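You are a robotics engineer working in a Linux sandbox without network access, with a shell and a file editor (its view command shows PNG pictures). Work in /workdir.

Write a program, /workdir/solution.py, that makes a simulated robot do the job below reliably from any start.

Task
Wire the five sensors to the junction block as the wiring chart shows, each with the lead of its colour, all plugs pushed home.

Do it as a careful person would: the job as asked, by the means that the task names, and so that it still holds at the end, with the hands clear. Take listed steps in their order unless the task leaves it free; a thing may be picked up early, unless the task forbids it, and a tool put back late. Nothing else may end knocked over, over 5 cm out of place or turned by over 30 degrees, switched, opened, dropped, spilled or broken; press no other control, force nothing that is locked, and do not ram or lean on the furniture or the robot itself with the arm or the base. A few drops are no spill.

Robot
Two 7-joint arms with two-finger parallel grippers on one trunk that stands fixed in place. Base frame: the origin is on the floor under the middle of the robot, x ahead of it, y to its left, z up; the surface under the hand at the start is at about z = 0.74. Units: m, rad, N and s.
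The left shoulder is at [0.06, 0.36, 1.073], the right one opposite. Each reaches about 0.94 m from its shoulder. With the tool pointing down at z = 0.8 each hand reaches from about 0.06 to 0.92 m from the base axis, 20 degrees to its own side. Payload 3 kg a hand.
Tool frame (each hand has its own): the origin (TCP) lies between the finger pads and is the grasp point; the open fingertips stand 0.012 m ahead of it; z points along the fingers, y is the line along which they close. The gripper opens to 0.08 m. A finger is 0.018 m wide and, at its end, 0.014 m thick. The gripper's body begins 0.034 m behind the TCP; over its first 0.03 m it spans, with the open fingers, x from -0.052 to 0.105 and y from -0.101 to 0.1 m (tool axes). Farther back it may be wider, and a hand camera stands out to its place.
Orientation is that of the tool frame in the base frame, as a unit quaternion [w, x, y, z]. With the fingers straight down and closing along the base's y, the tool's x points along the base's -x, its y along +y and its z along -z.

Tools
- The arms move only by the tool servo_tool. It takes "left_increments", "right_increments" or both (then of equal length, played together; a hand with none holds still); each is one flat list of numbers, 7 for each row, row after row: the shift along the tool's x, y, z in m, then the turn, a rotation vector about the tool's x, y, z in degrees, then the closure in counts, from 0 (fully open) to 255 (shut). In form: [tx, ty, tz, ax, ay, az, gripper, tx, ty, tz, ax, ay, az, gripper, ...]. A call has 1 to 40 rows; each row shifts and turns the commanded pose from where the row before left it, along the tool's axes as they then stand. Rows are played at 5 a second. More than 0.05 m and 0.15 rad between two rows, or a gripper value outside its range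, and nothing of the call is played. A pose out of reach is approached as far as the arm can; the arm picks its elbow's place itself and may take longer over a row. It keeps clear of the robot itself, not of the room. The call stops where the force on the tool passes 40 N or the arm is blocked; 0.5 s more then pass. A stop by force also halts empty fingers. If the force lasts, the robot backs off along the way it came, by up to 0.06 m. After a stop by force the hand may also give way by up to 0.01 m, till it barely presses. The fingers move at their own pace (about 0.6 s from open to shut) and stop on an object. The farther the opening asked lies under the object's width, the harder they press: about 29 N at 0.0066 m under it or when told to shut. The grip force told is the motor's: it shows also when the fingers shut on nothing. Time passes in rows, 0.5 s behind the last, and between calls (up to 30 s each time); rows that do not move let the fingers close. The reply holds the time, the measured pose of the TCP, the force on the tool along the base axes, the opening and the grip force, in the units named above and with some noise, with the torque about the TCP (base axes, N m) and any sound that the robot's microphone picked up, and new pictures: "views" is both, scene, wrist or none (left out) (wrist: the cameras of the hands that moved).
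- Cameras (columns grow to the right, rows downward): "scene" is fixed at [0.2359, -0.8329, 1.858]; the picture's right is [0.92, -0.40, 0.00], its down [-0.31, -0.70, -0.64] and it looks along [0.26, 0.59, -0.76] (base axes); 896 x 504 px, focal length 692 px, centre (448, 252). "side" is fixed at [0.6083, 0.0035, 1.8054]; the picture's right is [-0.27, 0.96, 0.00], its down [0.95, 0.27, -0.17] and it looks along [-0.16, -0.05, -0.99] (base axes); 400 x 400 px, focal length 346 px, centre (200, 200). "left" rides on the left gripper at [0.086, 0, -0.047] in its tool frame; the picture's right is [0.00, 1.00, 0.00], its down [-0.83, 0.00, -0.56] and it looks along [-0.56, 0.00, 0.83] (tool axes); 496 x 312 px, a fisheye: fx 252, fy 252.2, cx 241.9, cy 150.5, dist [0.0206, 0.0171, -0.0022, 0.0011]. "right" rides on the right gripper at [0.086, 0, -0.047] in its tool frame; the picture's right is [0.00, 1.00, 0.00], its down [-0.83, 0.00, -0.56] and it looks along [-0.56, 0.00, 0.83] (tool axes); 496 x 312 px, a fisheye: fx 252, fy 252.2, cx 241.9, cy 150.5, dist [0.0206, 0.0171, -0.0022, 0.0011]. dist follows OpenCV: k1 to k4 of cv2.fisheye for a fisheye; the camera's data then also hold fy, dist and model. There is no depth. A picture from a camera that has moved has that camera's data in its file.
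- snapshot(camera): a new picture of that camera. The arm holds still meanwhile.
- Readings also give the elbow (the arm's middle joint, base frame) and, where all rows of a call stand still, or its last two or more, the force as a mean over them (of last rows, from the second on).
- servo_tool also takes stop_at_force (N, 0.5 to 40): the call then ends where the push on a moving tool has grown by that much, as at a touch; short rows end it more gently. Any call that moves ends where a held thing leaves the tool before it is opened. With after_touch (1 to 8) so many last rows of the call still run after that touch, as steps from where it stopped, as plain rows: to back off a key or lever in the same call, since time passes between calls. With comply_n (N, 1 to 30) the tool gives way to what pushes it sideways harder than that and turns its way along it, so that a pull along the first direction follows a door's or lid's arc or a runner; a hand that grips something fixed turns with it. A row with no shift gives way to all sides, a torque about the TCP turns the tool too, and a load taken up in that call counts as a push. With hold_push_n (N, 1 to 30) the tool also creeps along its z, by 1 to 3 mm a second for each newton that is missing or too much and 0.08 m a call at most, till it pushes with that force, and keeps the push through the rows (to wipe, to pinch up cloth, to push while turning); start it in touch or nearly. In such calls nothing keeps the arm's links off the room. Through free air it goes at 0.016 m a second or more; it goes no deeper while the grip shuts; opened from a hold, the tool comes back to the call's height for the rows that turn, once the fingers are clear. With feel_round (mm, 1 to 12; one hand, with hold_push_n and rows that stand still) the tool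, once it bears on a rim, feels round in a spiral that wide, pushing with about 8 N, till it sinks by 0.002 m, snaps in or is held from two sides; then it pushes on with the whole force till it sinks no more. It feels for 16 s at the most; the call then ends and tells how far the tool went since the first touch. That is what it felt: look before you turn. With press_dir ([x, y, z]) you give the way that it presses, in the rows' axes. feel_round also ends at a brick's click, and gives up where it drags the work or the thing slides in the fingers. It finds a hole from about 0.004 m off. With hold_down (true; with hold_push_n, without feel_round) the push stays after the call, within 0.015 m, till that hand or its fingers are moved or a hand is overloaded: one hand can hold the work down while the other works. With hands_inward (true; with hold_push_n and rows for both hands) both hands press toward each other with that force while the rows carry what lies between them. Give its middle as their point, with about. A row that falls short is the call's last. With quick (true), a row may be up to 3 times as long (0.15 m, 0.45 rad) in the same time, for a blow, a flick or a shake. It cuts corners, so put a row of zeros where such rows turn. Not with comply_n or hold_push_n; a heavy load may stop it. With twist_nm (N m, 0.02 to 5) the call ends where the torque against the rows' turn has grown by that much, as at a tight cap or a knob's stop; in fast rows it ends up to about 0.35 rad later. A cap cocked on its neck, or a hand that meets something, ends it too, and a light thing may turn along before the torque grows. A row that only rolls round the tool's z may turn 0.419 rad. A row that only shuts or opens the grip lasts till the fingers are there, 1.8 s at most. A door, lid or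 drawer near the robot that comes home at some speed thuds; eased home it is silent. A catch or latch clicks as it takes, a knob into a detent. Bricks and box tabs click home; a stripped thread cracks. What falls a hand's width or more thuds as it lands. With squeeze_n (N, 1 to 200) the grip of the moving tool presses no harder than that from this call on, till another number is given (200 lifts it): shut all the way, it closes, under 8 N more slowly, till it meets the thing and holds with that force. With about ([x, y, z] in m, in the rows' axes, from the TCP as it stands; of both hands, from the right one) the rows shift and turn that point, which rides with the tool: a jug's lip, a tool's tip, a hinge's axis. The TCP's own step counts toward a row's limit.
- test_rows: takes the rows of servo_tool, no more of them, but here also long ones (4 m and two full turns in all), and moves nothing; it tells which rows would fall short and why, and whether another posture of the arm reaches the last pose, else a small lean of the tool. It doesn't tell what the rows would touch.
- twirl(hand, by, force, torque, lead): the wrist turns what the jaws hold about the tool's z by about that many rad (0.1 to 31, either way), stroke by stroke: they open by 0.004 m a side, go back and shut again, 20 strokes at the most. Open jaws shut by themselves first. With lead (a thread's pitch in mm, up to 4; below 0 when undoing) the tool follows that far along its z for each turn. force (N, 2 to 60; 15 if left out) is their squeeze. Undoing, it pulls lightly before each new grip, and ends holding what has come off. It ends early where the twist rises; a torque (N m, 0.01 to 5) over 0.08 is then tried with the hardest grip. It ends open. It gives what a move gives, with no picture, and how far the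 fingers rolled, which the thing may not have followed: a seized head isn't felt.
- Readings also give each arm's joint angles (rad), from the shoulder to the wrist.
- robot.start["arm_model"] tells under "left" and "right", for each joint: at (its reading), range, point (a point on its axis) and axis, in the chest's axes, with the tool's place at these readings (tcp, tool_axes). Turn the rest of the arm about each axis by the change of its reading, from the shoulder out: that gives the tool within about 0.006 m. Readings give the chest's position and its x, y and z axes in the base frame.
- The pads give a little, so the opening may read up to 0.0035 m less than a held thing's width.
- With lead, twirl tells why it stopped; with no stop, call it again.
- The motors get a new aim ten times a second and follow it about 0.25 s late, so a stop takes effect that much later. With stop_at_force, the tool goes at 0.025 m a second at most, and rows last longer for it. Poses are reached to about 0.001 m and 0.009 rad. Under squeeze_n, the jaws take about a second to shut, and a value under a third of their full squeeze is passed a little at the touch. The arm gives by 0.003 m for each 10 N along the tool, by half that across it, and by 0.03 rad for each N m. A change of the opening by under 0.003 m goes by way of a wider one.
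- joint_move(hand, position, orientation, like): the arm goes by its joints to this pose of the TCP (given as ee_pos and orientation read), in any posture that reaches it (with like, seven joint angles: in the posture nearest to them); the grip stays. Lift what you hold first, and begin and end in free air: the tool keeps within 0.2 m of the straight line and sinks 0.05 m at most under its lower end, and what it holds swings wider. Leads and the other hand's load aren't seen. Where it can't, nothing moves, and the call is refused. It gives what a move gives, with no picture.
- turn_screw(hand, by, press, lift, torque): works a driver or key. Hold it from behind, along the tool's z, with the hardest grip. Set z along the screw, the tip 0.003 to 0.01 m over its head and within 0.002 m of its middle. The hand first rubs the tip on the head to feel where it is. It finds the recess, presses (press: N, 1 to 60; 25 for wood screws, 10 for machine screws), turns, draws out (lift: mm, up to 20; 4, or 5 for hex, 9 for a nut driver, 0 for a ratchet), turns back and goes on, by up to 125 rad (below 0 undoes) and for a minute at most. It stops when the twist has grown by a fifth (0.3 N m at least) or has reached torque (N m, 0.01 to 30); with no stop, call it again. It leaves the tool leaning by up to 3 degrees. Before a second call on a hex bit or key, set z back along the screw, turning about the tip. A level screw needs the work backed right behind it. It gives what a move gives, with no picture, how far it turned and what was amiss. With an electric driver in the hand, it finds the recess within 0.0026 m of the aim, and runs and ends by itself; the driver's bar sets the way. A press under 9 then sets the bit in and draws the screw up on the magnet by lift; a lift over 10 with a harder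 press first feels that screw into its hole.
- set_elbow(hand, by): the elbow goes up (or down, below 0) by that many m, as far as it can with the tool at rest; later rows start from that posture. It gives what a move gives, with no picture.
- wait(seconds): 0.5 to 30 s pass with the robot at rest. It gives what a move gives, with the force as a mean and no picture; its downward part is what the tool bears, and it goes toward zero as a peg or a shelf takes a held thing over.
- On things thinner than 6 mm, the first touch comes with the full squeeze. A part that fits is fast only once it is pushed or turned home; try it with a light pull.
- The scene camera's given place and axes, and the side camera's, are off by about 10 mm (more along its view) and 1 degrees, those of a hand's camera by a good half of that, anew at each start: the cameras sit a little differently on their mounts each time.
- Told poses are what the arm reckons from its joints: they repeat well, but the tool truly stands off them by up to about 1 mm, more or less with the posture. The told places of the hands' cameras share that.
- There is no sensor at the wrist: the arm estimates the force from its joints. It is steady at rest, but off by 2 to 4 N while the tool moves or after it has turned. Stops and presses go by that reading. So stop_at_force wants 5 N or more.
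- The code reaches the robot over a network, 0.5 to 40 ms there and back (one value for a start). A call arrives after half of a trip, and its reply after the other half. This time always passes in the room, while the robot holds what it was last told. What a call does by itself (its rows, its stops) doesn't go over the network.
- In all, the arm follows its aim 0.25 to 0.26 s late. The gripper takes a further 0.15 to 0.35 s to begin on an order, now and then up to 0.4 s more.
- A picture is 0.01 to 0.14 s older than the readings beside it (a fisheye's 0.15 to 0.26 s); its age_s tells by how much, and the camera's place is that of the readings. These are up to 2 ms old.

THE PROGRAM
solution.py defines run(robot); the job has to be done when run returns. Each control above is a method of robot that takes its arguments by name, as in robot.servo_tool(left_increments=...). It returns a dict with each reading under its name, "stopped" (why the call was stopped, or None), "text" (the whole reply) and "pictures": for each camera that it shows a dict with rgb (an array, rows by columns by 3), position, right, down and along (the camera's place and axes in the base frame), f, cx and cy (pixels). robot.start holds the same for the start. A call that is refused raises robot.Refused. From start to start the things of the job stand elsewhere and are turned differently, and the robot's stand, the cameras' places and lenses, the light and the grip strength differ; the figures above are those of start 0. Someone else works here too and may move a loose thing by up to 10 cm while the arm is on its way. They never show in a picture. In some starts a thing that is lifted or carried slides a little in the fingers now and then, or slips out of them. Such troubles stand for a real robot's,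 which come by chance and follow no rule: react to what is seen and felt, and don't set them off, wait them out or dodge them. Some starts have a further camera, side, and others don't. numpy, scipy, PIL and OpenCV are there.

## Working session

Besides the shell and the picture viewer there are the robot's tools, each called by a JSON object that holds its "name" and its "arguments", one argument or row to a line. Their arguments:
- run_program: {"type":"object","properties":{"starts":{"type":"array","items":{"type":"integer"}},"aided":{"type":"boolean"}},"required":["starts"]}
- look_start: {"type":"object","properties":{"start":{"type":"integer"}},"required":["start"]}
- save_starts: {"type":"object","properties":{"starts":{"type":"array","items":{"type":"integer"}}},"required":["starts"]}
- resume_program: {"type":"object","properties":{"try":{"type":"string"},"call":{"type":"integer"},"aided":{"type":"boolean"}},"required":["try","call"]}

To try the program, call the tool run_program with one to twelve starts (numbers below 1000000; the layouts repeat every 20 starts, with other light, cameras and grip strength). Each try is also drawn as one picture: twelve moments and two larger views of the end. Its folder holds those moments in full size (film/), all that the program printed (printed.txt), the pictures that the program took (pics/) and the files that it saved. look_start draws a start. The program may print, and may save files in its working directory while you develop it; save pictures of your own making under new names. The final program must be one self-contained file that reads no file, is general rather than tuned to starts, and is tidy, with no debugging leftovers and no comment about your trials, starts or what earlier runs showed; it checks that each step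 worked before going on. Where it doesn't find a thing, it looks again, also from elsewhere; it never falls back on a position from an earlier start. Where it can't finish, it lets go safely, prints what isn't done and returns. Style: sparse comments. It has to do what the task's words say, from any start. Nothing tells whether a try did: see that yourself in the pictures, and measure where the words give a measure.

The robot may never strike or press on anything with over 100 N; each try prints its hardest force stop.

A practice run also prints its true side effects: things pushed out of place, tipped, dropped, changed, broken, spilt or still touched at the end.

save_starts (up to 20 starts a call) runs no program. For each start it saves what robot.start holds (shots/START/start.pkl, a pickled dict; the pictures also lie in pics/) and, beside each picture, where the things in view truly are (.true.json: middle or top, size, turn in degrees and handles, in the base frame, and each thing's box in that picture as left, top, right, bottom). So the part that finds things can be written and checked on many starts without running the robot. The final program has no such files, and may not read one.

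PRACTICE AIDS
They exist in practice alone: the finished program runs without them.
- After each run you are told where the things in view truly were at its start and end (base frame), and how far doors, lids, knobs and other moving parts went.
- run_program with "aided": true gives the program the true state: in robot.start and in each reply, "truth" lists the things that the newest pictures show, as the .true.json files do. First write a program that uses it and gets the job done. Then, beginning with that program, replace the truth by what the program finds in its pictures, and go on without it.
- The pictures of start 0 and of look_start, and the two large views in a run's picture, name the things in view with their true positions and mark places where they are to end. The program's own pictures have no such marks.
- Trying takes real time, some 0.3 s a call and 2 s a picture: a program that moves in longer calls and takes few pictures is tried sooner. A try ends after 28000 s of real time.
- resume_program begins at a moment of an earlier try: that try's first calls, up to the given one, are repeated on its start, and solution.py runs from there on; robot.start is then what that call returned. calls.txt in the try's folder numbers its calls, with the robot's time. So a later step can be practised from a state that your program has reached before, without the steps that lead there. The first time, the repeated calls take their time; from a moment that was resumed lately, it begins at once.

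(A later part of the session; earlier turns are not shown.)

```bash
cd /workdir/dev && ls -la . parts && wc -l parts/* && cat build.py ed.py hook.py dbg.py
```

```text
.:
total 204
drwxr-xr-x 5 agent agent  4096 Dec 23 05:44 .
drwxr-xr-x 8 agent agent  4096 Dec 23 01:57 ..
-rw-r--r-- 1 agent agent  2697 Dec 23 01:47 base.py
-rw-r--r-- 1 agent agent   269 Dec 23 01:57 build.py
-rw-r--r-- 1 agent agent  1522 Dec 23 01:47 cam.py
-rw-r--r-- 1 agent agent  4175 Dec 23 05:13 dbg.py
-rw-r--r-- 1 agent agent   975 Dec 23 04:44 dg.py
-rw-r--r-- 1 agent agent  5659 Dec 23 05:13 e.py
-rw-r--r-- 1 agent agent   380 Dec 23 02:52 ed.py
-rw-r--r-- 1 agent agent  2063 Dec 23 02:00 exp1.py
-rw-r--r-- 1 agent agent  1333 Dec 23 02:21 exp2.py
-rw-r--r-- 1 agent agent  1157 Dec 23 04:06 exp3.py
-rw-r--r-- 1 agent agent  1618 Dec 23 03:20 hook.py
-rw-r--r-- 1 agent agent   568 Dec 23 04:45 jj.py
-rw-r--r-- 1 agent agent  1459 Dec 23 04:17 lay.py
-rw-r--r-- 1 agent agent  2699 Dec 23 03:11 lg.py
-rw-r--r-- 1 agent agent   824 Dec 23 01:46 mont.py
-rw-r--r-- 1 agent agent  2904 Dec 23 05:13 o.py
-rw-r--r-- 1 agent agent   285 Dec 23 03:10 o.sh
drwxr-xr-x 2 agent agent  4096 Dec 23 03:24 parts
drwxr-xr-x 2 agent agent  4096 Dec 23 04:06 parts_v1
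drwxr-xr-x 2 agent agent  4096 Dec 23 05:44 parts_v2
-rw-r--r-- 1 agent agent  1013 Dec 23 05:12 pj.py
-rw-r--r-- 1 agent agent  1011 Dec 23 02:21 show.py
-rw-r--r-- 1 agent agent 80127 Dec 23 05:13 sol.py
-rw-r--r-- 1 agent agent   695 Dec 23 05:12 t.py
-rw-r--r-- 1 agent agent   513 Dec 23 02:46 t2.py
-rw-r--r-- 1 agent agent  1076 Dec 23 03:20 t3.py
-rw-r--r-- 1 agent agent  1027 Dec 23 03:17 t4.py
-rw-r--r-- 1 agent agent   815 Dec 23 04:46 t5.py

parts:
total 108
drwxr-xr-x 2 agent agent  4096 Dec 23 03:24 .
drwxr-xr-x 5 agent agent  4096 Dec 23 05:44 ..
-rw-r--r-- 1 agent agent  8635 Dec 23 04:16 p1.py
-rw-r--r-- 1 agent agent 10988 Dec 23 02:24 p2.py
-rw-r--r-- 1 agent agent 13104 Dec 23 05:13 p3.py
-rw-r--r-- 1 agent agent  8207 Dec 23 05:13 p4.py
-rw-r--r-- 1 agent agent  4150 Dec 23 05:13 p5.py
-rw-r--r-- 1 agent agent  8973 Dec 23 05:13 p6.py
-rw-r--r-- 1 agent agent 26070 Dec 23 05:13 p7.py
  220 parts/p1.py
  221 parts/p2.py
  248 parts/p3.py
  175 parts/p4.py
   85 parts/p5.py
  177 parts/p6.py
  517 parts/p7.py
 1643 total
import sys,glob
src=''.join(open(f).read() for f in sorted(glob.glob('/workdir/dev/parts/p*.py')))
open('/workdir/dev/sol.py','w').write(src)
for a in sys.argv[1:]: src+=open('/workdir/dev/'+a).read()
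open('/workdir/solution.py','w').write(src)
compile(src,'s','exec')
def sub(f,a,b):
    f=f if '.' in f else '/workdir/dev/parts/%s.py'%f
    s=open(f).read(); assert s.count(a)==1,(f,a,s.count(a)); open(f,'w').write(s.replace(a,b))
def cut(f,a,z,b):
    f=f if '.' in f else '/workdir/dev/parts/%s.py'%f
    s=open(f).read(); assert s.count(a)==1,(f,a,s.count(a)); i=s.index(a); k=s.index(z,i+1) if z else len(s); open(f,'w').write(s[:i]+b+s[k:])


# ---- development recorder
import pickle as _pk
_log = open('log.pkl', 'wb')
_txt = open('out.txt', 'w')
import builtins as _b
def print(*a, **k): _b.print(" ".join(map(str, a)).replace("array", "").replace("np.float64", ""), file=_txt, flush=True)
def note(kind, **kw):
    _pk.dump(dict(kind=kind, **kw), _log); _log.flush()
class _Rec:
    def __init__(s, r): s.r = r; s.start = r.start; s.Refused = r.Refused; s.n = 0; s.last = {}; s.truth = None; s.pic = 0
    def __getattr__(s, name):
        f = getattr(s.r, name)
        def g(**kw):
            out = f(**kw); s.n += 1
            if 'time' in out: s.last = {k: v for k, v in out.items() if k not in ('pictures', 'truth', 'text')}
            if out.get('truth'): s.truth = out['truth']
            extra = [l for l in out['text'].split('\n') if not l.startswith(('left_', 'right_', 'chest', 'time', 'taken', 'left joints', 'right joints', 'the left tool', 'the right tool', 'stops so')) and 'it sank and' not in l]
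            if extra: print('   [%d t=%.0f]' % (s.n, s.last.get('time', 0)), ' | '.join(extra).replace('out of reach, approached as far as the arm can', 'SHORT')[:260])
            note('call', n=s.n, name=name, kw={k: (len(v) // 7 if k.endswith('increments') else v) for k, v in kw.items()}, out={k: v for k, v in out.items() if k != 'text'}, extra=extra, last=s.last)
            return out
        return g
_run = run
def run(robot):
    global REC
    np.set_printoptions(suppress=True, precision=4, linewidth=200)
    note('start', start={k: v for k, v in robot.start.items() if k != 'pictures'})
    REC = _Rec(robot)
    _run(REC)
NAMES = ['yellow', 'orange', 'green', 'purple', 'black']
_AUD = []
def _true(colour, fresh=False):
    if fresh and REC.truth: REC.snapshot(camera='scene')
    return np.array([x['centre'] for x in (REC.truth or []) if x['name'] == NAMES[colour] + ' plug']).reshape(-1, 3)
def _mm(v): return np.round(np.asarray(v) * 1000, 1)
def _loc(p): return _mm((p - _JOB.block.at([0, 0]) + 0.032 * UP) @ spin(UP, np.radians(_JOB.block.place[2]))).round()
def _err(p, T): return _mm(p - T[np.argmin(length(T - p))]) if len(T) else ''
def debug(kind, *a):
    global _JOB, _LEAD
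    t = '%d t=%.0f' % (REC.n, REC.last.get('time', 0))
    if kind == 'survey':
        _JOB = j = a[0]
        print(t, 'survey', np.round(a[1:], 2), j.block.place, j.block.floor, [l.name for l in j.leads], [_mm(x.mount[6:]) for x in j.arms.values()])
        note('cal', mounts={x.hand: x.mount for x in j.arms.values()}, block=j.block.place, rail=j.rail.place, floor=j.block.floor, chart=j.chart.place, inks=j.inks)
    elif kind == 'plugs':
        _LEAD = a[0]
        print(t, '== plugs', NAMES[a[0].colour], a[0].seated, *[('%.2f' % p.score, _loc(p.centre), 'dip %.0f' % -np.degrees(np.arcsin(p.axis[2])), _err(p.centre, _true(a[0].colour))) for p in a[1]])
    elif kind == 'grasps':
        print(t, 'grasps', *['%s %s cost %.1f along %.0f gap %.0f ang %s |' % (g.arm.hand, 'ready' if g.hold.ready else 'CABLE %.2f' % g.hold.slack if g.hold.slack else 'PLUG', g.cost, 1000 * (g.pose[:3] - g.piece.centre) @ g.piece.axis, 1000 * g.gap, np.round([g.pose[3], wrap(g.pose[3] - bearing(g.piece.axis)), g.pose[4]])) for g in a[0]])
    elif kind == 'down' and not a[2]: pass
    elif kind == 'dangling':
        print(t, kind, '%.2f' % a[1].score, 'off', _mm(a[1].centre - a[2]).round(), 'sw %.0f tilt %.0f@%.0f' % (1000 * a[3], np.degrees(np.arccos(-a[1].axis[2])), bearing(a[1].axis) % 360))
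        note('dangling', n=REC.n, colour=a[0].colour, near=a[2], centre=a[1].centre, score=a[1].score)
    elif kind == 'catching':
        if REC.truth:
            a[1].look(); p = a[1].pose; T = (_true(a[0].colour) - p[:3]) @ spin(UP, np.radians(p[3]))
            print(t, kind, *_mm(T[length(T) < 0.1]).round())
    elif kind == 'releasing': print(t, kind, a[0].read('force').round(), a[1].read('force').round())
    elif kind in ('down', 'again', 'pushed'):
        print(t, kind, _mm((a[0].pose - a[1])[:3]), a[0].read('force'), a[2])
    elif kind == 'closed': print(t, kind, _mm(a[0].gap), a[0].read('grip_force'))
    elif kind == 'hang':
        T = _true(a[0].colour, True); p = a[1].pose
        print(t, kind, _loc(p[:3]), *_mm((T - p[:3]) @ spin(UP, np.radians(p[3]))).round())
    elif kind == 'held':
        p = a[1].pose; R = axes_of(p); h = a[2]; T = (_true(a[0].colour) - p[:3]) @ R
        print(t, kind, '%.2f' % h.score, 'along %.1f under %.1f tilt %.1f' % (-1000 * h.centre @ h.axis, 1000 * h.centre @ np.cross(h.axis, [0, 1, 0]), np.degrees(np.arctan2(h.axis[2], h.axis[0]))), _err(h.centre, T), _mm(a[1].gap))
        note('held', n=REC.n, colour=a[0].colour, pose=p, gap=a[1].gap, centre=h.centre, axis=h.axis, score=h.score)
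    elif kind == 'hover':
        T = _true(_LEAD.colour, True); want = a[2] + SEAT * UP + (a[0].pose - a[1])[:3]
        tilt = [x['tilt'] for x in (REC.truth or []) if x['name'].endswith('plug') and length(x['centre'] - want) < 0.02]
        print(t, kind, _err(want, T), tilt, a[3])
    elif kind == 'setback':
        print(t, 'SETBACK', NAMES[a[1].colour], *[_loc(q) for q in _true(a[1].colour, True)], 'hands', *[(_loc(x.pose[:3]), _mm(x.gap)) for x in a[0].arms.values()])
    elif kind == 'aside': print(t, kind, _loc(a[0][:3]), a[0][3:].round(), '%.1f level %.2f' % (a[1], a[2] - 0.74))
    elif kind == 'audit': _AUD.append('%s%d%s %.2f %.1f' % (NAMES[a[0].colour][0], a[1], '+' if a[0].seated[a[1]] else '-', a[2], 1000 * a[3]))
    elif kind == 'audited': print(t, 'audit', ' | '.join(_AUD)); _AUD.clear()
    elif kind == 'end':
        j = a[0]
        _b.print(t, 'seated', sum(sum(l.seated) for l in a[0].leads), 'tries', [l.tries for l in a[0].leads]); print(t, 'END', sum(sum(l.seated) for l in a[0].leads), t)
    else: print(t, kind, *a)
```

```bash
cd /workdir/dev && cat parts/p7*
```

```text
TRIES = 10


class Job:
    def __init__(self, robot):
        self.drive = Drive(robot)
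        self.arms = {arm.side: arm for arm in (Arm(self.drive, hand) for hand in ('right', 'left'))}
        self.block, self.rail, self.chart = junction_block(), sensor_rail(), Chart()
        self.room = self.inks = None
        self.leads, self.tables = [], {}

    def taken(self):
        return [socket for lead in self.leads for socket in lead.taken()]

    # moving and looking

    def go(self, ways, **options):
        stop = self.drive.move(ways, **options)
        self.check_holds()
        if stop:
            raise Setback(f'a move ended early: {stop}')

    def holders(self):
        return [arm for arm in self.arms.values() if arm.hold]

    def check_holds(self):
        lost = [arm for arm in self.holders() if arm.gap < 0.0008]
        slid = [arm for arm in self.holders() if arm.hold.ready and not arm.has_plug]
        for arm in slid:
            arm.hold = Hold(False)
        for arm in lost:
            arm.hold = None
            arm.jaws(LOOSE, 2)
        if lost or slid:
            raise Setback('the lead has slipped')

    def margin(self, poses):
        boxes = HAND + finger_boxes(OPEN)
        arches = [lead.headroom(placed(boxes, poses)).min(1) + 0.015 for lead in self.leads if all(lead.seated)]
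        return np.min([self.room.clearance(poses, boxes)] + arches, 0)

    def route(self, arm, goal):
        """A way to a pose that is as high as it has to be."""
        start, goal = arm.commanded(), arm.unwound(goal)
        way = []
        for lift in np.arange(0, 0.36, 0.03) if self.room else ():
            level = min(start[2], goal[2]) + lift
            way = [shifted(pose, max(level - pose[2], 0) * UP) for pose in (start, goal)]
            if self.margin(way_through(way, 16)).min() > 0.02:
                break
        return way + [goal]

    def travel(self, arm, goal, **options):
        if arm.move(*self.route(arm, goal), **options):
            self.park(arm)
            self.go({arm: self.route(arm, goal)}, **options)

    def park(self, arm):
        rest = arm.rest
        for _ in range(3):
            if length(arm.commanded()[:3] - rest[:3]) < 0.01 or not arm.move(*self.route(arm, rest)):
                return arm.straighten(0.6)
            pose = arm.pose
            arm.move(shifted(pose * [1, 1, 1, 1, 0.6, 0.6], 0.04 * UP + 0.03 * unit(rest[:3] - pose[:3])))
        if arm.pose[2] > BENCH_Z + 0.2:
            arm.swing(rest)

    def look(self, arm, target, distance, heading, pitch, roll=0):
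        offsets = grid((0, 0.04, 0.08, 0.13), np.arange(-80, 81, 20), np.arange(-45, 16, 15), [0])
        poses = arm.unwound(viewpoint(target, distance + offsets[:, 0], offsets[:, 1:] + [heading, pitch, roll]))
        cost = length(offsets / [0.05, 30, 20, 1])
        cost += 3 * shortfall(self.room.ease(arm, poses), 0.25) + 12 * shortfall(self.margin(poses), 0.04)
        self.travel(arm, poses[np.argmin(cost)], rest=1)
        view = arm.look()
        return view if self.inks is None else paint(view, self.inks)

    def side_of(self, point):
        return 1 if (point - self.block.at([0, 0])) @ self.block.left > 0 else -1

    def scan(self, target, distance):
        arm = self.arms[self.side_of(target)]
        self.park(self.arms[-arm.side])
        arm.jaws(OPEN)
        return [self.look(arm, target, distance, self.room.heading + 180 + 60 * arm.side, pitch, roll * arm.side)
                for pitch, roll in ((15, -17), (15, 17), (42, 0))]

    # the survey

    def survey(self):
        block, rail, chart, arm = self.block, self.rail, self.chart, self.arms[-1]
        self.park(self.arms[1])
        self.travel(arm, viewpoint(np.array([0.6, 0, 0.76]), 0.38, [180, 20, 0]), rest=1)
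        block.find(arm.look(), [0.6, 0, 0], 0.25)
        facing = block.place[2] + 180
        poses = arm.unwound(viewpoint(block.at([0.25, 0]) + 0.06 * UP, 0.38, grid([facing], np.arange(-10, -31, -5), [0])))
        self.travel(arm, poses[np.argmax(np.minimum(arm.postures(poses)[1], 0.2))], rest=1)
        views = [arm.look()]
        rail.find(views[0], np.r_[block.at([0.16, 0])[:2], block.place[2]], 0.08)
        near = np.r_[rail.at([0.1, 0])[:2], rail.place[2]]
        chart.find(views[0], near)
        self.room = Room(block, rail, chart)
        middle = block.at([0.06, 0])
        sides = []
        for arm in self.arms.values():
            self.park(self.arms[-arm.side])
            views += [self.look(arm, *spot) for spot in (
                (block.at([0, 0]), 0.15, facing, 20), (rail.at([-0.02, 0]), 0.17, facing, 10),
                (middle, 0.24, facing - arm.side * 85, 0), (middle, 0.3, facing, -15),
                (middle, 0.24, facing + arm.side * 75, -10))]
            sides.append(self.scan(block.at([0.02, 0.25 * arm.side]), 0.3))
        error = calibrate(views, [block, rail], {arm.hand: arm.mount for arm in self.arms.values()})
        for arm in self.arms.values():
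            arm.aim = None
        value = chart.find(views[0], near)
        self.room = Room(block, rail, chart)
        self.inks = chart.inks(views[0])
        (sensors, a), (ports, b) = (match_tags(chart.tags(views[0], i), f, views) for i, f in enumerate((rail, block)))
        self.leads = [Lead(row, f'B{s + 1} to X{p + 1}', block.sockets()[p], rail.sockets()[s])
                      for row, (s, p) in enumerate(zip(sensors, ports))]
        debug('survey', self, error, value, a, b)
        for arm, side in zip(self.arms.values(), sides):
            for view in side:
                view.remount(arm.mount)
                paint(view, self.inks)
            for lead in self.leads:
                plugs, cable = lead.seen_in(side, self.room)
                if sum(plug.score for plug in plugs) > sum(plug.score for plug in lead.plugs):
                    lead.plugs, lead.cable = plugs, cable

    # the order of the leads

    def insertion_cost(self, lead, end, arm, before):
        if (lead, end, arm) not in self.tables:
            way = Insertion(self.room, arm, well_held(), lead.sockets[end], end)
            self.tables[lead, end, arm] = way.base, {other: sum(map(way.crowding, other.sockets)) for other in self.leads}
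        base, crowding = self.tables[lead, end, arm]
        return np.min(base + sum(crowding[other] for other in before if other is not lead))

    def wiring_cost(self, lead, arm, before):
        """The cost of a lead if this arm serves its sensor and the other one its port."""
        return (self.insertion_cost(lead, SENSOR, arm, before)
                + self.insertion_cost(lead, PORT, self.arms[-arm.side], before))

    def choose(self):
        """The lead to go on with: the first of the order that leaves the hands the most room."""
        def total(order):
            return sum(min(self.wiring_cost(lead, arm, done + list(order[:i])) for arm in self.arms.values())
                       for i, lead in enumerate(order))

        done = [lead for lead in self.leads if all(lead.seated)]
        left = [lead for lead in self.leads if not all(lead.seated) and lead.tries < TRIES]
        if not left:
            return None
        order = min(itertools.permutations(left), key=lambda order: total(order) - 1000 * any(order[0].seated))
        debug('order', [l.name[:2] for l in order], '%.1f' % total(order))
        return order[0]

    # handling a lead

    def locate(self, lead):
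        """Look where the lead was, then farther afield; notes what lies round it too."""
        block = self.block
        was = np.mean([plug.centre for plug in lead.plugs], 0) if lead.plugs else block.at([0, 0])
        side = self.side_of(was)
        places = [(was, 0.24)] + [(block.at([0.02, y * side]), 0.3) for y in (0.25, 0.01, -0.25)]
        best = (-1, None, None)
        for target, distance in places:
            for _ in range(2):
                views = self.scan(target, distance)
                plugs, cable = lead.seen_in(views, self.room)
                middle = np.mean([plug.centre for plug in plugs], 0) if plugs else target
                if length((middle - target)[:2]) < 0.09:
                    break
                target, distance = middle, 0.22
            best = max(best, (1000 * sum(plug.score for plug in plugs) + 0.1 * len(cable), views, (plugs, cable)), key=lambda b: b[0])
            if plugs:
                break
        _, views, (lead.plugs, lead.cable) = best
        debug('plugs', lead, lead.plugs)
        around = [other.seen_in(views, self.room) if other is not lead else (lead.plugs, lead.cable) for other in self.leads]
        for other, (plugs, cable) in zip(self.leads, around):
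            if len(plugs) == other.seated.count(False):
                other.plugs, other.cable = plugs, cable
        return [plug for plugs, _ in around for plug in plugs], np.concatenate([cable for _, cable in around])

    def plan_grasp(self, lead):
        plugs, cables = self.locate(lead)
        plugs += [Plug(socket + SEAT * UP, -UP) for socket in self.taken()]
        arms = self.arms.values()
        grasps = cable_grasps(Clutter(self.room, plugs, cables, lead.cable), lead, arms)
        for plug in lead.plugs:
            own = np.r_[lead.cable[cKDTree(plug.at(np.linspace(-0.04, TIP, 30))).query(lead.cable)[0] < 0.011],
                        cables[cKDTree(plug.at(np.linspace(0.012, TIP, 8))).query(cables)[0] < 0.008], [plug.centre]]
            clutter = Clutter(self.room, [other for other in plugs if other is not plug], cables, lead.cable)
            grasps += plug_grasps(clutter, plug, own, arms)
        for grasp in grasps:
            grasp.cost += 2 * (grasp.arm.side != self.side_of(grasp.pose[:3]))
            grasp.cost += sum(5 * shortfall(length((grasp.pose - pose) / ([0.04] * 3 + [60] * 3)), 1) for pose in lead.tried)
        grasps.sort(key=lambda grasp: grasp.cost)
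        debug('grasps', grasps[:1] + [g for g in grasps if g.hold.ready][:1])
        if not grasps or grasps[0].cost > HOPELESS:
            raise Setback(f'lead {lead.name} is out of sight or out of reach')
        return grasps[0]

    def follow(self, lead, grasp):
        """Look from just above the grasp, and move it along if the lead has shifted a little."""
        view, piece, pose = paint(grasp.arm.look(), self.inks), grasp.piece, grasp.pose

        def moved(x):
            return piece.centre + x * [1, 1, 0], spin(UP, np.radians(x[..., 2])) @ piece.axis

        def score(x, spread=0.001):
            if grasp.hold.slack:
                return cable_score(view, lead.colour, *moved(x)) - 30 * length(x[:, :2]) - np.abs(x[:, 2]) / 100
            return outline_score([view], lead.colour, *moved(x), spread) / piece.score - 5 * length(x[:, :2])

        changes = grid(*[np.arange(-0.014, 0.015, 0.002)] * 2, np.arange(-24, 25, 6))
        change, value = climb(score, changes[np.argmax(score(changes, 0.002))], (0.001, 0.001, 2), 3)
        debug('recheck', change, '%.2f' % value)
        place = moved(change)[0] + spin(UP, np.radians(change[2])) @ (pose[:3] - piece.centre)
        grasp.pose = np.r_[place, pose[3] + change[2], pose[4:]]
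        before, after = self.room.clearance(np.array([pose, grasp.pose]), HAND + finger_boxes(grasp.gap), bench=False)
        if value < 0.6 or after < min(before - 0.002, 0.002):
            raise Setback(f'lead {lead.name} has moved')

    def pick(self, lead, grasp):
        arm = grasp.arm
        lead.tried.append(grasp.pose)
        self.park(self.arms[-arm.side])
        arm.jaws(grasp.gap)
        self.travel(arm, shifted(grasp.pose, 0.04 * UP), rest=1)
        self.follow(lead, grasp)
        pose = grasp.pose
        self.go({arm: [shifted(pose, 0.018 * UP)]})
        stop = arm.move(pose, speed=0.015, stop_at_force=7)
        debug('down', arm, pose, stop)
        if not stop or arm.pose[2] < pose[2] + 0.003:
            arm.jaws(0, 3)
            debug('closed', arm)
            if 0.0008 < arm.gap < 0.006 if grasp.hold.slack else arm.has_plug:
                arm.hold = grasp.hold
                return self.go({arm: [shifted(pose, 0.04 * UP)]}, speed=0.08)
            arm.jaws(grasp.gap, 2)
        arm.move(shifted(pose, 0.06 * UP), speed=0.08)
        raise Setback(f'the hand got no hold of lead {lead.name}')

    # handing a lead from one hand to the other

    def aloft(self, arm, aside, height, pitch, turn=65):
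        """A pose in the free air over the block, with the back of the hand toward the other arm."""
        x, y, _ = self.block.at([0.02, 0])
        return arm.unwound([np.clip(x, 0.54, 0.61), y / 3 + aside * arm.side, self.room.floor + height,
                            180 - turn * arm.side, pitch, 0])

    def perch(self, arm):
        """The pose from which an arm lets the lead hang, and about where the far plug then is."""
        pose = self.aloft(arm, 0.18, 0.6, -15, (55, 5, 100)[arm.hold.turns % 3])
        drop = 0.31 if arm.hold.ready else min(0.345, 0.37 - arm.hold.slack)
        return pose, pose[:3] - 0.06 * toward(pose[3]) - drop * UP

    def hoist(self, arm):
        """Lift the lead as straight up as the arm can, and carry it to the perch."""
        start, (perch, _) = arm.commanded(), self.perch(arm)
        if length((start - perch) / ([0.005] * 3 + [3] * 3)) < 1:
            return
        self.park(self.arms[-arm.side])
        low = shifted(start, max(self.room.floor + 0.15 - start[2], 0) * UP)
        tops = [shifted(top, max(self.room.floor + height - top[2], 0) * UP)
                for top in way_through([low, perch], 5) for height in (0.54, 0.46)]
        ease = [self.room.ease(arm, way_through([low, top, perch], 5)).min() for top in tops]
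        self.go({arm: [low, tops[np.argmax(np.minimum(ease, 0.15))], perch]}, speed=0.1, calm=True)
        arm.straighten(1.1)

    def sight(self, lead, arm, near):
        """The hanging plug and its swing, from pairs of pictures half a swing apart."""
        arm.jaws(OPEN)
        for distance, pitch, turns in 2 * ((0.28, -20, (40, 95)), (0.3, -8, (85, 25)), (0.26, -32, (55, 100))):
            views = []
            for turn in turns:
                self.travel(arm, viewpoint(near, distance, [180 - turn * arm.side, pitch, 0]), rest=1)
                views.append(arm.look())
                time.sleep(0.5)
                views.append(arm.look())
            self.check_holds()
            plug, swing = find_dangling([paint(view, self.inks) for view in views], lead.colour, near)
            debug('dangling', lead, plug, near, swing)
            if plug.score > 0.42:
                return plug, swing
        self.put_down(lead)
        raise Setback(f'no plug of lead {lead.name} hangs from the hand')

    def catch(self, lead, holder):
        """Take the hanging plug with the free hand; a swinging lead is stilled by its cable first."""
        arm = self.arms[-holder.side]
        for attempt in range(6):
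            self.hoist(holder)
            plug, swing = self.sight(lead, arm, self.perch(holder)[1])
            still = swing < 0.004 + 0.001 * attempt
            pose, cost = catching_pose(self.room, arm, plug if still else Plug(plug.at(-0.04), -UP))
            debug('catch', arm.hand[0], pose[3:].round(), '%.1f' % cost)
            if still and cost > 3 + attempt:
                holder.hold.turns += 1
                continue
            self.go({arm: [shifted(pose, distance * toward(pose[3])) for distance in (0.08, 0.03)]}, speed=0.12)
            self.go({arm: [pose]}, speed=0.02, rest=4)
            debug('catching', lead, arm)
            arm.jaws(0, 4)
            if still and arm.has_plug:
                arm.hold = Hold()
                return
            self.release(arm)
        raise Setback(f'the hand keeps missing the hanging plug of lead {lead.name}')

    def release(self, arm):
        pose, arm.hold = arm.commanded(), None
        arm.jaws(0.02, 6)
        arm.jaws(OPEN, 1)
        self.go({arm: [shifted(pose, 0.07 * toward(pose[3]))]}, speed=0.04)

    def abreast(self):
        """Ways for both hands to one height, with the lead slack between them."""
        apart = np.clip(0.3 - max(arm.hold.slack for arm in self.holders()), 0.15, 0.22)
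        return {arm: [self.aloft(arm, apart / 2, 0.4, -35)] for arm in self.holders()}

    def hand_over(self, arm):
        """Take this arm's end down to where it would hang from the other hand, and let go of it."""
        holder, ways = self.arms[-arm.side], self.abreast()
        perch, near = self.perch(holder)
        pose = self.aloft(arm, 0, 0, GRIP_TILT - 90)
        pose[:3] = near + (0.02 + arm.hold.slack) * UP + 0.015 * toward(pose[3])
        self.go({holder: ways[holder] + [perch], arm: ways[arm] + [pose]}, speed=0.12, rest=2)
        debug('releasing', arm, holder)
        self.release(arm)

    def put_down(self, lead):
        """Lay whatever the hands hold on the bench beside the block."""
        if len(self.holders()) == 2:
            self.hand_over(min(self.holders(), key=lambda arm: arm.pose[2]))
        for arm in self.holders():
            self.park(self.arms[-arm.side])
            if lead.taken():
                spots = [lead.taken()[0] + [0, 0, 0.2], lead.taken()[0] + [-0.06, 0.25 * arm.side, 0.05]]
            else:
                self.hoist(arm)
                spots = [self.block.at([0.05, y * arm.side]) + z * UP for y, z in ((0.26, 0.33), (0.42, 0.07))]
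            way = arm.unwound([[*spot, 180 - 80 * arm.side, 15, 0] for spot in spots])
            self.go({arm: way}, speed=0.1, calm=True)
            arm.move(shifted(way[-1], (self.room.floor + 0.025 - way[-1, 2]) * UP), stop_at_force=6)
            self.let_go(arm)

    def let_go(self, arm):
        arm.hold = None
        arm.jaws(LOOSE, 2)
        arm.move(shifted(arm.commanded(), 0.08 * UP), speed=0.08)

    # plugging in

    def inspect(self, lead, arm, ways):
        """Show a held plug to both hands' cameras, going there by these ways; returns it in tool axes."""
        other, facing = self.arms[-arm.side], self.room.heading + 180
        spot = lead.sockets[SENSOR] - 0.13 * self.block.ahead + 0.22 * UP
        poses = arm.unwound([[*spot, facing + turn * arm.side, -10, roll * arm.side]
                             for turn, roll in ((-15, 32), (18, 24))])
        lookout = pose_with(CAMERA_AT, spot - 0.19 * toward(self.room.heading + 90 * arm.side, 38),
                            [facing, 18, 45 * other.side])
        self.go({arm: ways[arm] + [poses[0]], other: ways[other] + [other.unwound(lookout)]}, speed=0.12)
        views = []
        for pose in poses:
            self.go({arm: [pose]}, rest=1)
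            views += [paint(one.look(), self.inks) for one in (arm, other)]
            views[-1].hide(finger_boxes(arm.gap), arm.pose[:3], axes_of(arm.pose), 3)
            for view in views[-2:]:
                view.refer_to(arm.pose)
        held = fit_held(views, lead.colour)
        debug('held', lead, arm, held)
        return held

    def home_pose(self, arm, held, socket, end):
        way = Insertion(self.room, arm, held, socket, end)
        cost = way.base + sum(way.crowding(other) for other in self.taken() if other is not socket)
        debug('insertion', arm.hand, way.poses[np.argmin(cost), 3:5].round(), '%.1f' % cost.min())
        return way.poses[np.argmin(cost)], cost.min()

    def escort(self, arm, home, socket):
        """Where the other hand keeps the far end while this arm is at a socket."""
        other = self.arms[-arm.side]
        turn, radius, pitch = grid(np.arange(30, 101, 10), (0.15, 0.18), (-20, 0)).T
        heading = self.room.heading + 180 - turn * other.side
        poses = other.unwound(np.c_[socket + radius[:, None] * toward(heading) + 0.21 * UP, heading, pitch, 0 * pitch])
        hand = np.concatenate([corners(HAND) @ axes_of(pose).T + pose[:3] for pose in (home, drawn_back(home))])
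        cost = (10 * shortfall(distance_to(poses, HAND + finger_boxes(LOOSE), hand), 0.06) + np.abs(turn - 60) / 40
                + 5 * shortfall(self.room.ease(other, poses), 0.3) + 10 * shortfall(self.margin(poses), 0.04) + 10 * radius)
        return poses[np.argmin(cost)]

    def insert(self, lead, arm, end):
        other, socket = self.arms[-arm.side], lead.sockets[end]
        held = self.inspect(lead, arm, self.abreast() if other.hold else {
            one: [shifted(one.commanded(), max(self.room.floor + 0.27 - one.pose[2], 0) * UP)] for one in (arm, other)})
        home, cost = self.home_pose(arm, held, socket, end)
        arm.hold.uses += 1
        arm.hold.ready = arm.hold.uses < 4 and held.score > 0.3 and held.axis @ well_held().axis > 0.93 and cost < HOPELESS / 2
        if not arm.hold.ready:
            raise Setback(f'a plug of lead {lead.name} lies badly in the hand')
        aside = self.escort(arm, home, socket) if other.hold else self.aloft(other, 0.4, 0.34, 0, 30)
        self.go({arm: [drawn_back(home, 0.08, 0.1)], other: [aside]}, speed=0.15)
        self.go({arm: [drawn_back(home), shifted(home, 0.03 * UP)]}, speed=0.1)
        stop = arm.move(shifted(home, 0.011 * UP), speed=0.025, stop_at_force=8)
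        debug('hover', arm, home, socket, stop)
        arm.stay(5, hold_push_n=18, feel_round=4, press_dir=held.axis.tolist())
        arm.aim = None
        debug('pushed', arm, home, stop)
        if not self.drive.heard('snap') and arm.pose[2] < home[2] + 0.005:
            arm.move(np.r_[home[:2], arm.pose[2], home[3:]], speed=0.03)
            arm.stay(8, hold_push_n=22, press_dir=held.axis.tolist())
            arm.aim = None
            debug('again', arm, home, stop)
        if not self.drive.heard('snap'):
            self.go({arm: [shifted(home, 0.03 * UP), drawn_back(home)]}, speed=0.08)
            raise Setback(f'a plug of lead {lead.name} did not go in')
        lead.seated[end], arm.hold = True, None
        arm.move(np.r_[home[:2], arm.pose[2], home[3:]], speed=0.03)
        self.leave(arm, home)

    def leave(self, arm, home):
        arm.jaws(LOOSE, 2)
        self.go({arm: [drawn_back(home, 0.05, 0.003), drawn_back(home)]}, speed=0.08)

    def unplug(self, lead):
        """Take the seated plug of a half-wired lead out again, so that the lead can hang."""
        end = lead.seated.index(True)
        free = [arm for arm in self.arms.values() if not arm.hold]
        (home, _), arm = min(((self.home_pose(arm, well_held(), lead.sockets[end], end), arm) for arm in free),
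                             key=lambda way: way[0][1])
        other = self.arms[-arm.side]
        if other.hold:
            self.park(arm)
            pose = self.escort(arm, home, lead.sockets[end])
            self.go({other: [np.r_[other.pose[:2], pose[2], other.pose[3:]], pose]}, speed=0.12)
        else:
            self.park(other)
        arm.jaws(LOOSE)
        self.travel(arm, drawn_back(home))
        self.go({arm: [drawn_back(home, 0.05, 0.003)]}, speed=0.08)
        if arm.move(home, stop_at_force=10):
            self.leave(arm, home)
            raise Setback(f'something is in the way at a plug of lead {lead.name}')
        arm.jaws(0, 3)
        lead.seated[end] = arm.gap > 0.008
        if not arm.has_plug:
            self.leave(arm, home)
            raise Setback(f'the hand got no hold of the seated plug of lead {lead.name}')
        popped = self.drive.popped
        arm.move(shifted(home, 0.03 * UP), speed=0.02)
        lead.seated[end], self.drive.popped = not arm.has_plug or arm.pose[2] < home[2] + 0.015, popped
        if lead.seated[end]:
            self.leave(arm, arm.pose)
            raise Setback(f'a plug of lead {lead.name} did not come out')
        arm.hold = Hold()
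        self.go({arm: [drawn_back(home)]}, speed=0.08)

    def advance(self, lead):
        """Take the next step with a lead, by what the hands have of it."""
        holders = sorted(self.holders(), key=lambda arm: (arm.hold.ready, arm.pose[2]))
        wired = [other for other in self.leads if any(other.seated)]
        if any(lead.seated) and holders and holders[0].hold.ready:
            self.insert(lead, holders[0], lead.seated.index(False))
        elif any(lead.seated):
            self.unplug(lead)
        elif not holders:
            self.pick(lead, self.plan_grasp(lead))
        elif len(holders) == 1:
            self.catch(lead, holders[0])
        elif not holders[0].hold.ready:
            self.hand_over(holders[0])
        else:
            self.insert(lead, min(holders, key=lambda arm: self.wiring_cost(lead, arm, wired)), SENSOR)

    def wire(self, lead):
        while not all(lead.seated) and lead.tries < TRIES:
            try:
                self.advance(lead)
            except Setback as why:
                print(why)
                debug('setback', self, lead)
                lead.tries += 1
        for _ in range(4):
            with contextlib.suppress(Setback):
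                self.put_down(lead)

    def audit(self):
        """Look at all sockets and note which of them hold their plug."""
        views, self.drive.popped = [], False
        for arm in self.arms.values():
            self.park(self.arms[-arm.side])
            arm.jaws(OPEN)
            views += [self.look(arm, fixture.at([0, 0.03 * arm.side]) + 0.02 * UP, 0.22, self.room.heading + 180 - turn * arm.side, -15)
                      for fixture, turn in ((self.block, 15), (self.block, 65), (self.rail, 55), (self.rail, 15))]
        for lead, end in itertools.product(self.leads, (0, 1)):
            score, rise = fit_standing(views, lead.colour, lead.sockets[end])
            debug('audit', lead, end, score, rise)
            lead.seated[end] = lead.seated[end] and score > 0.25
        debug('audited', self)

    def work(self):
        self.survey()
        while lead := self.choose():
            self.wire(lead)
            if self.drive.popped or not self.choose():
                self.audit()
        debug('end', self)
        for arm in self.arms.values():
            self.park(arm)


def run(robot):
    Job(robot).work()
```

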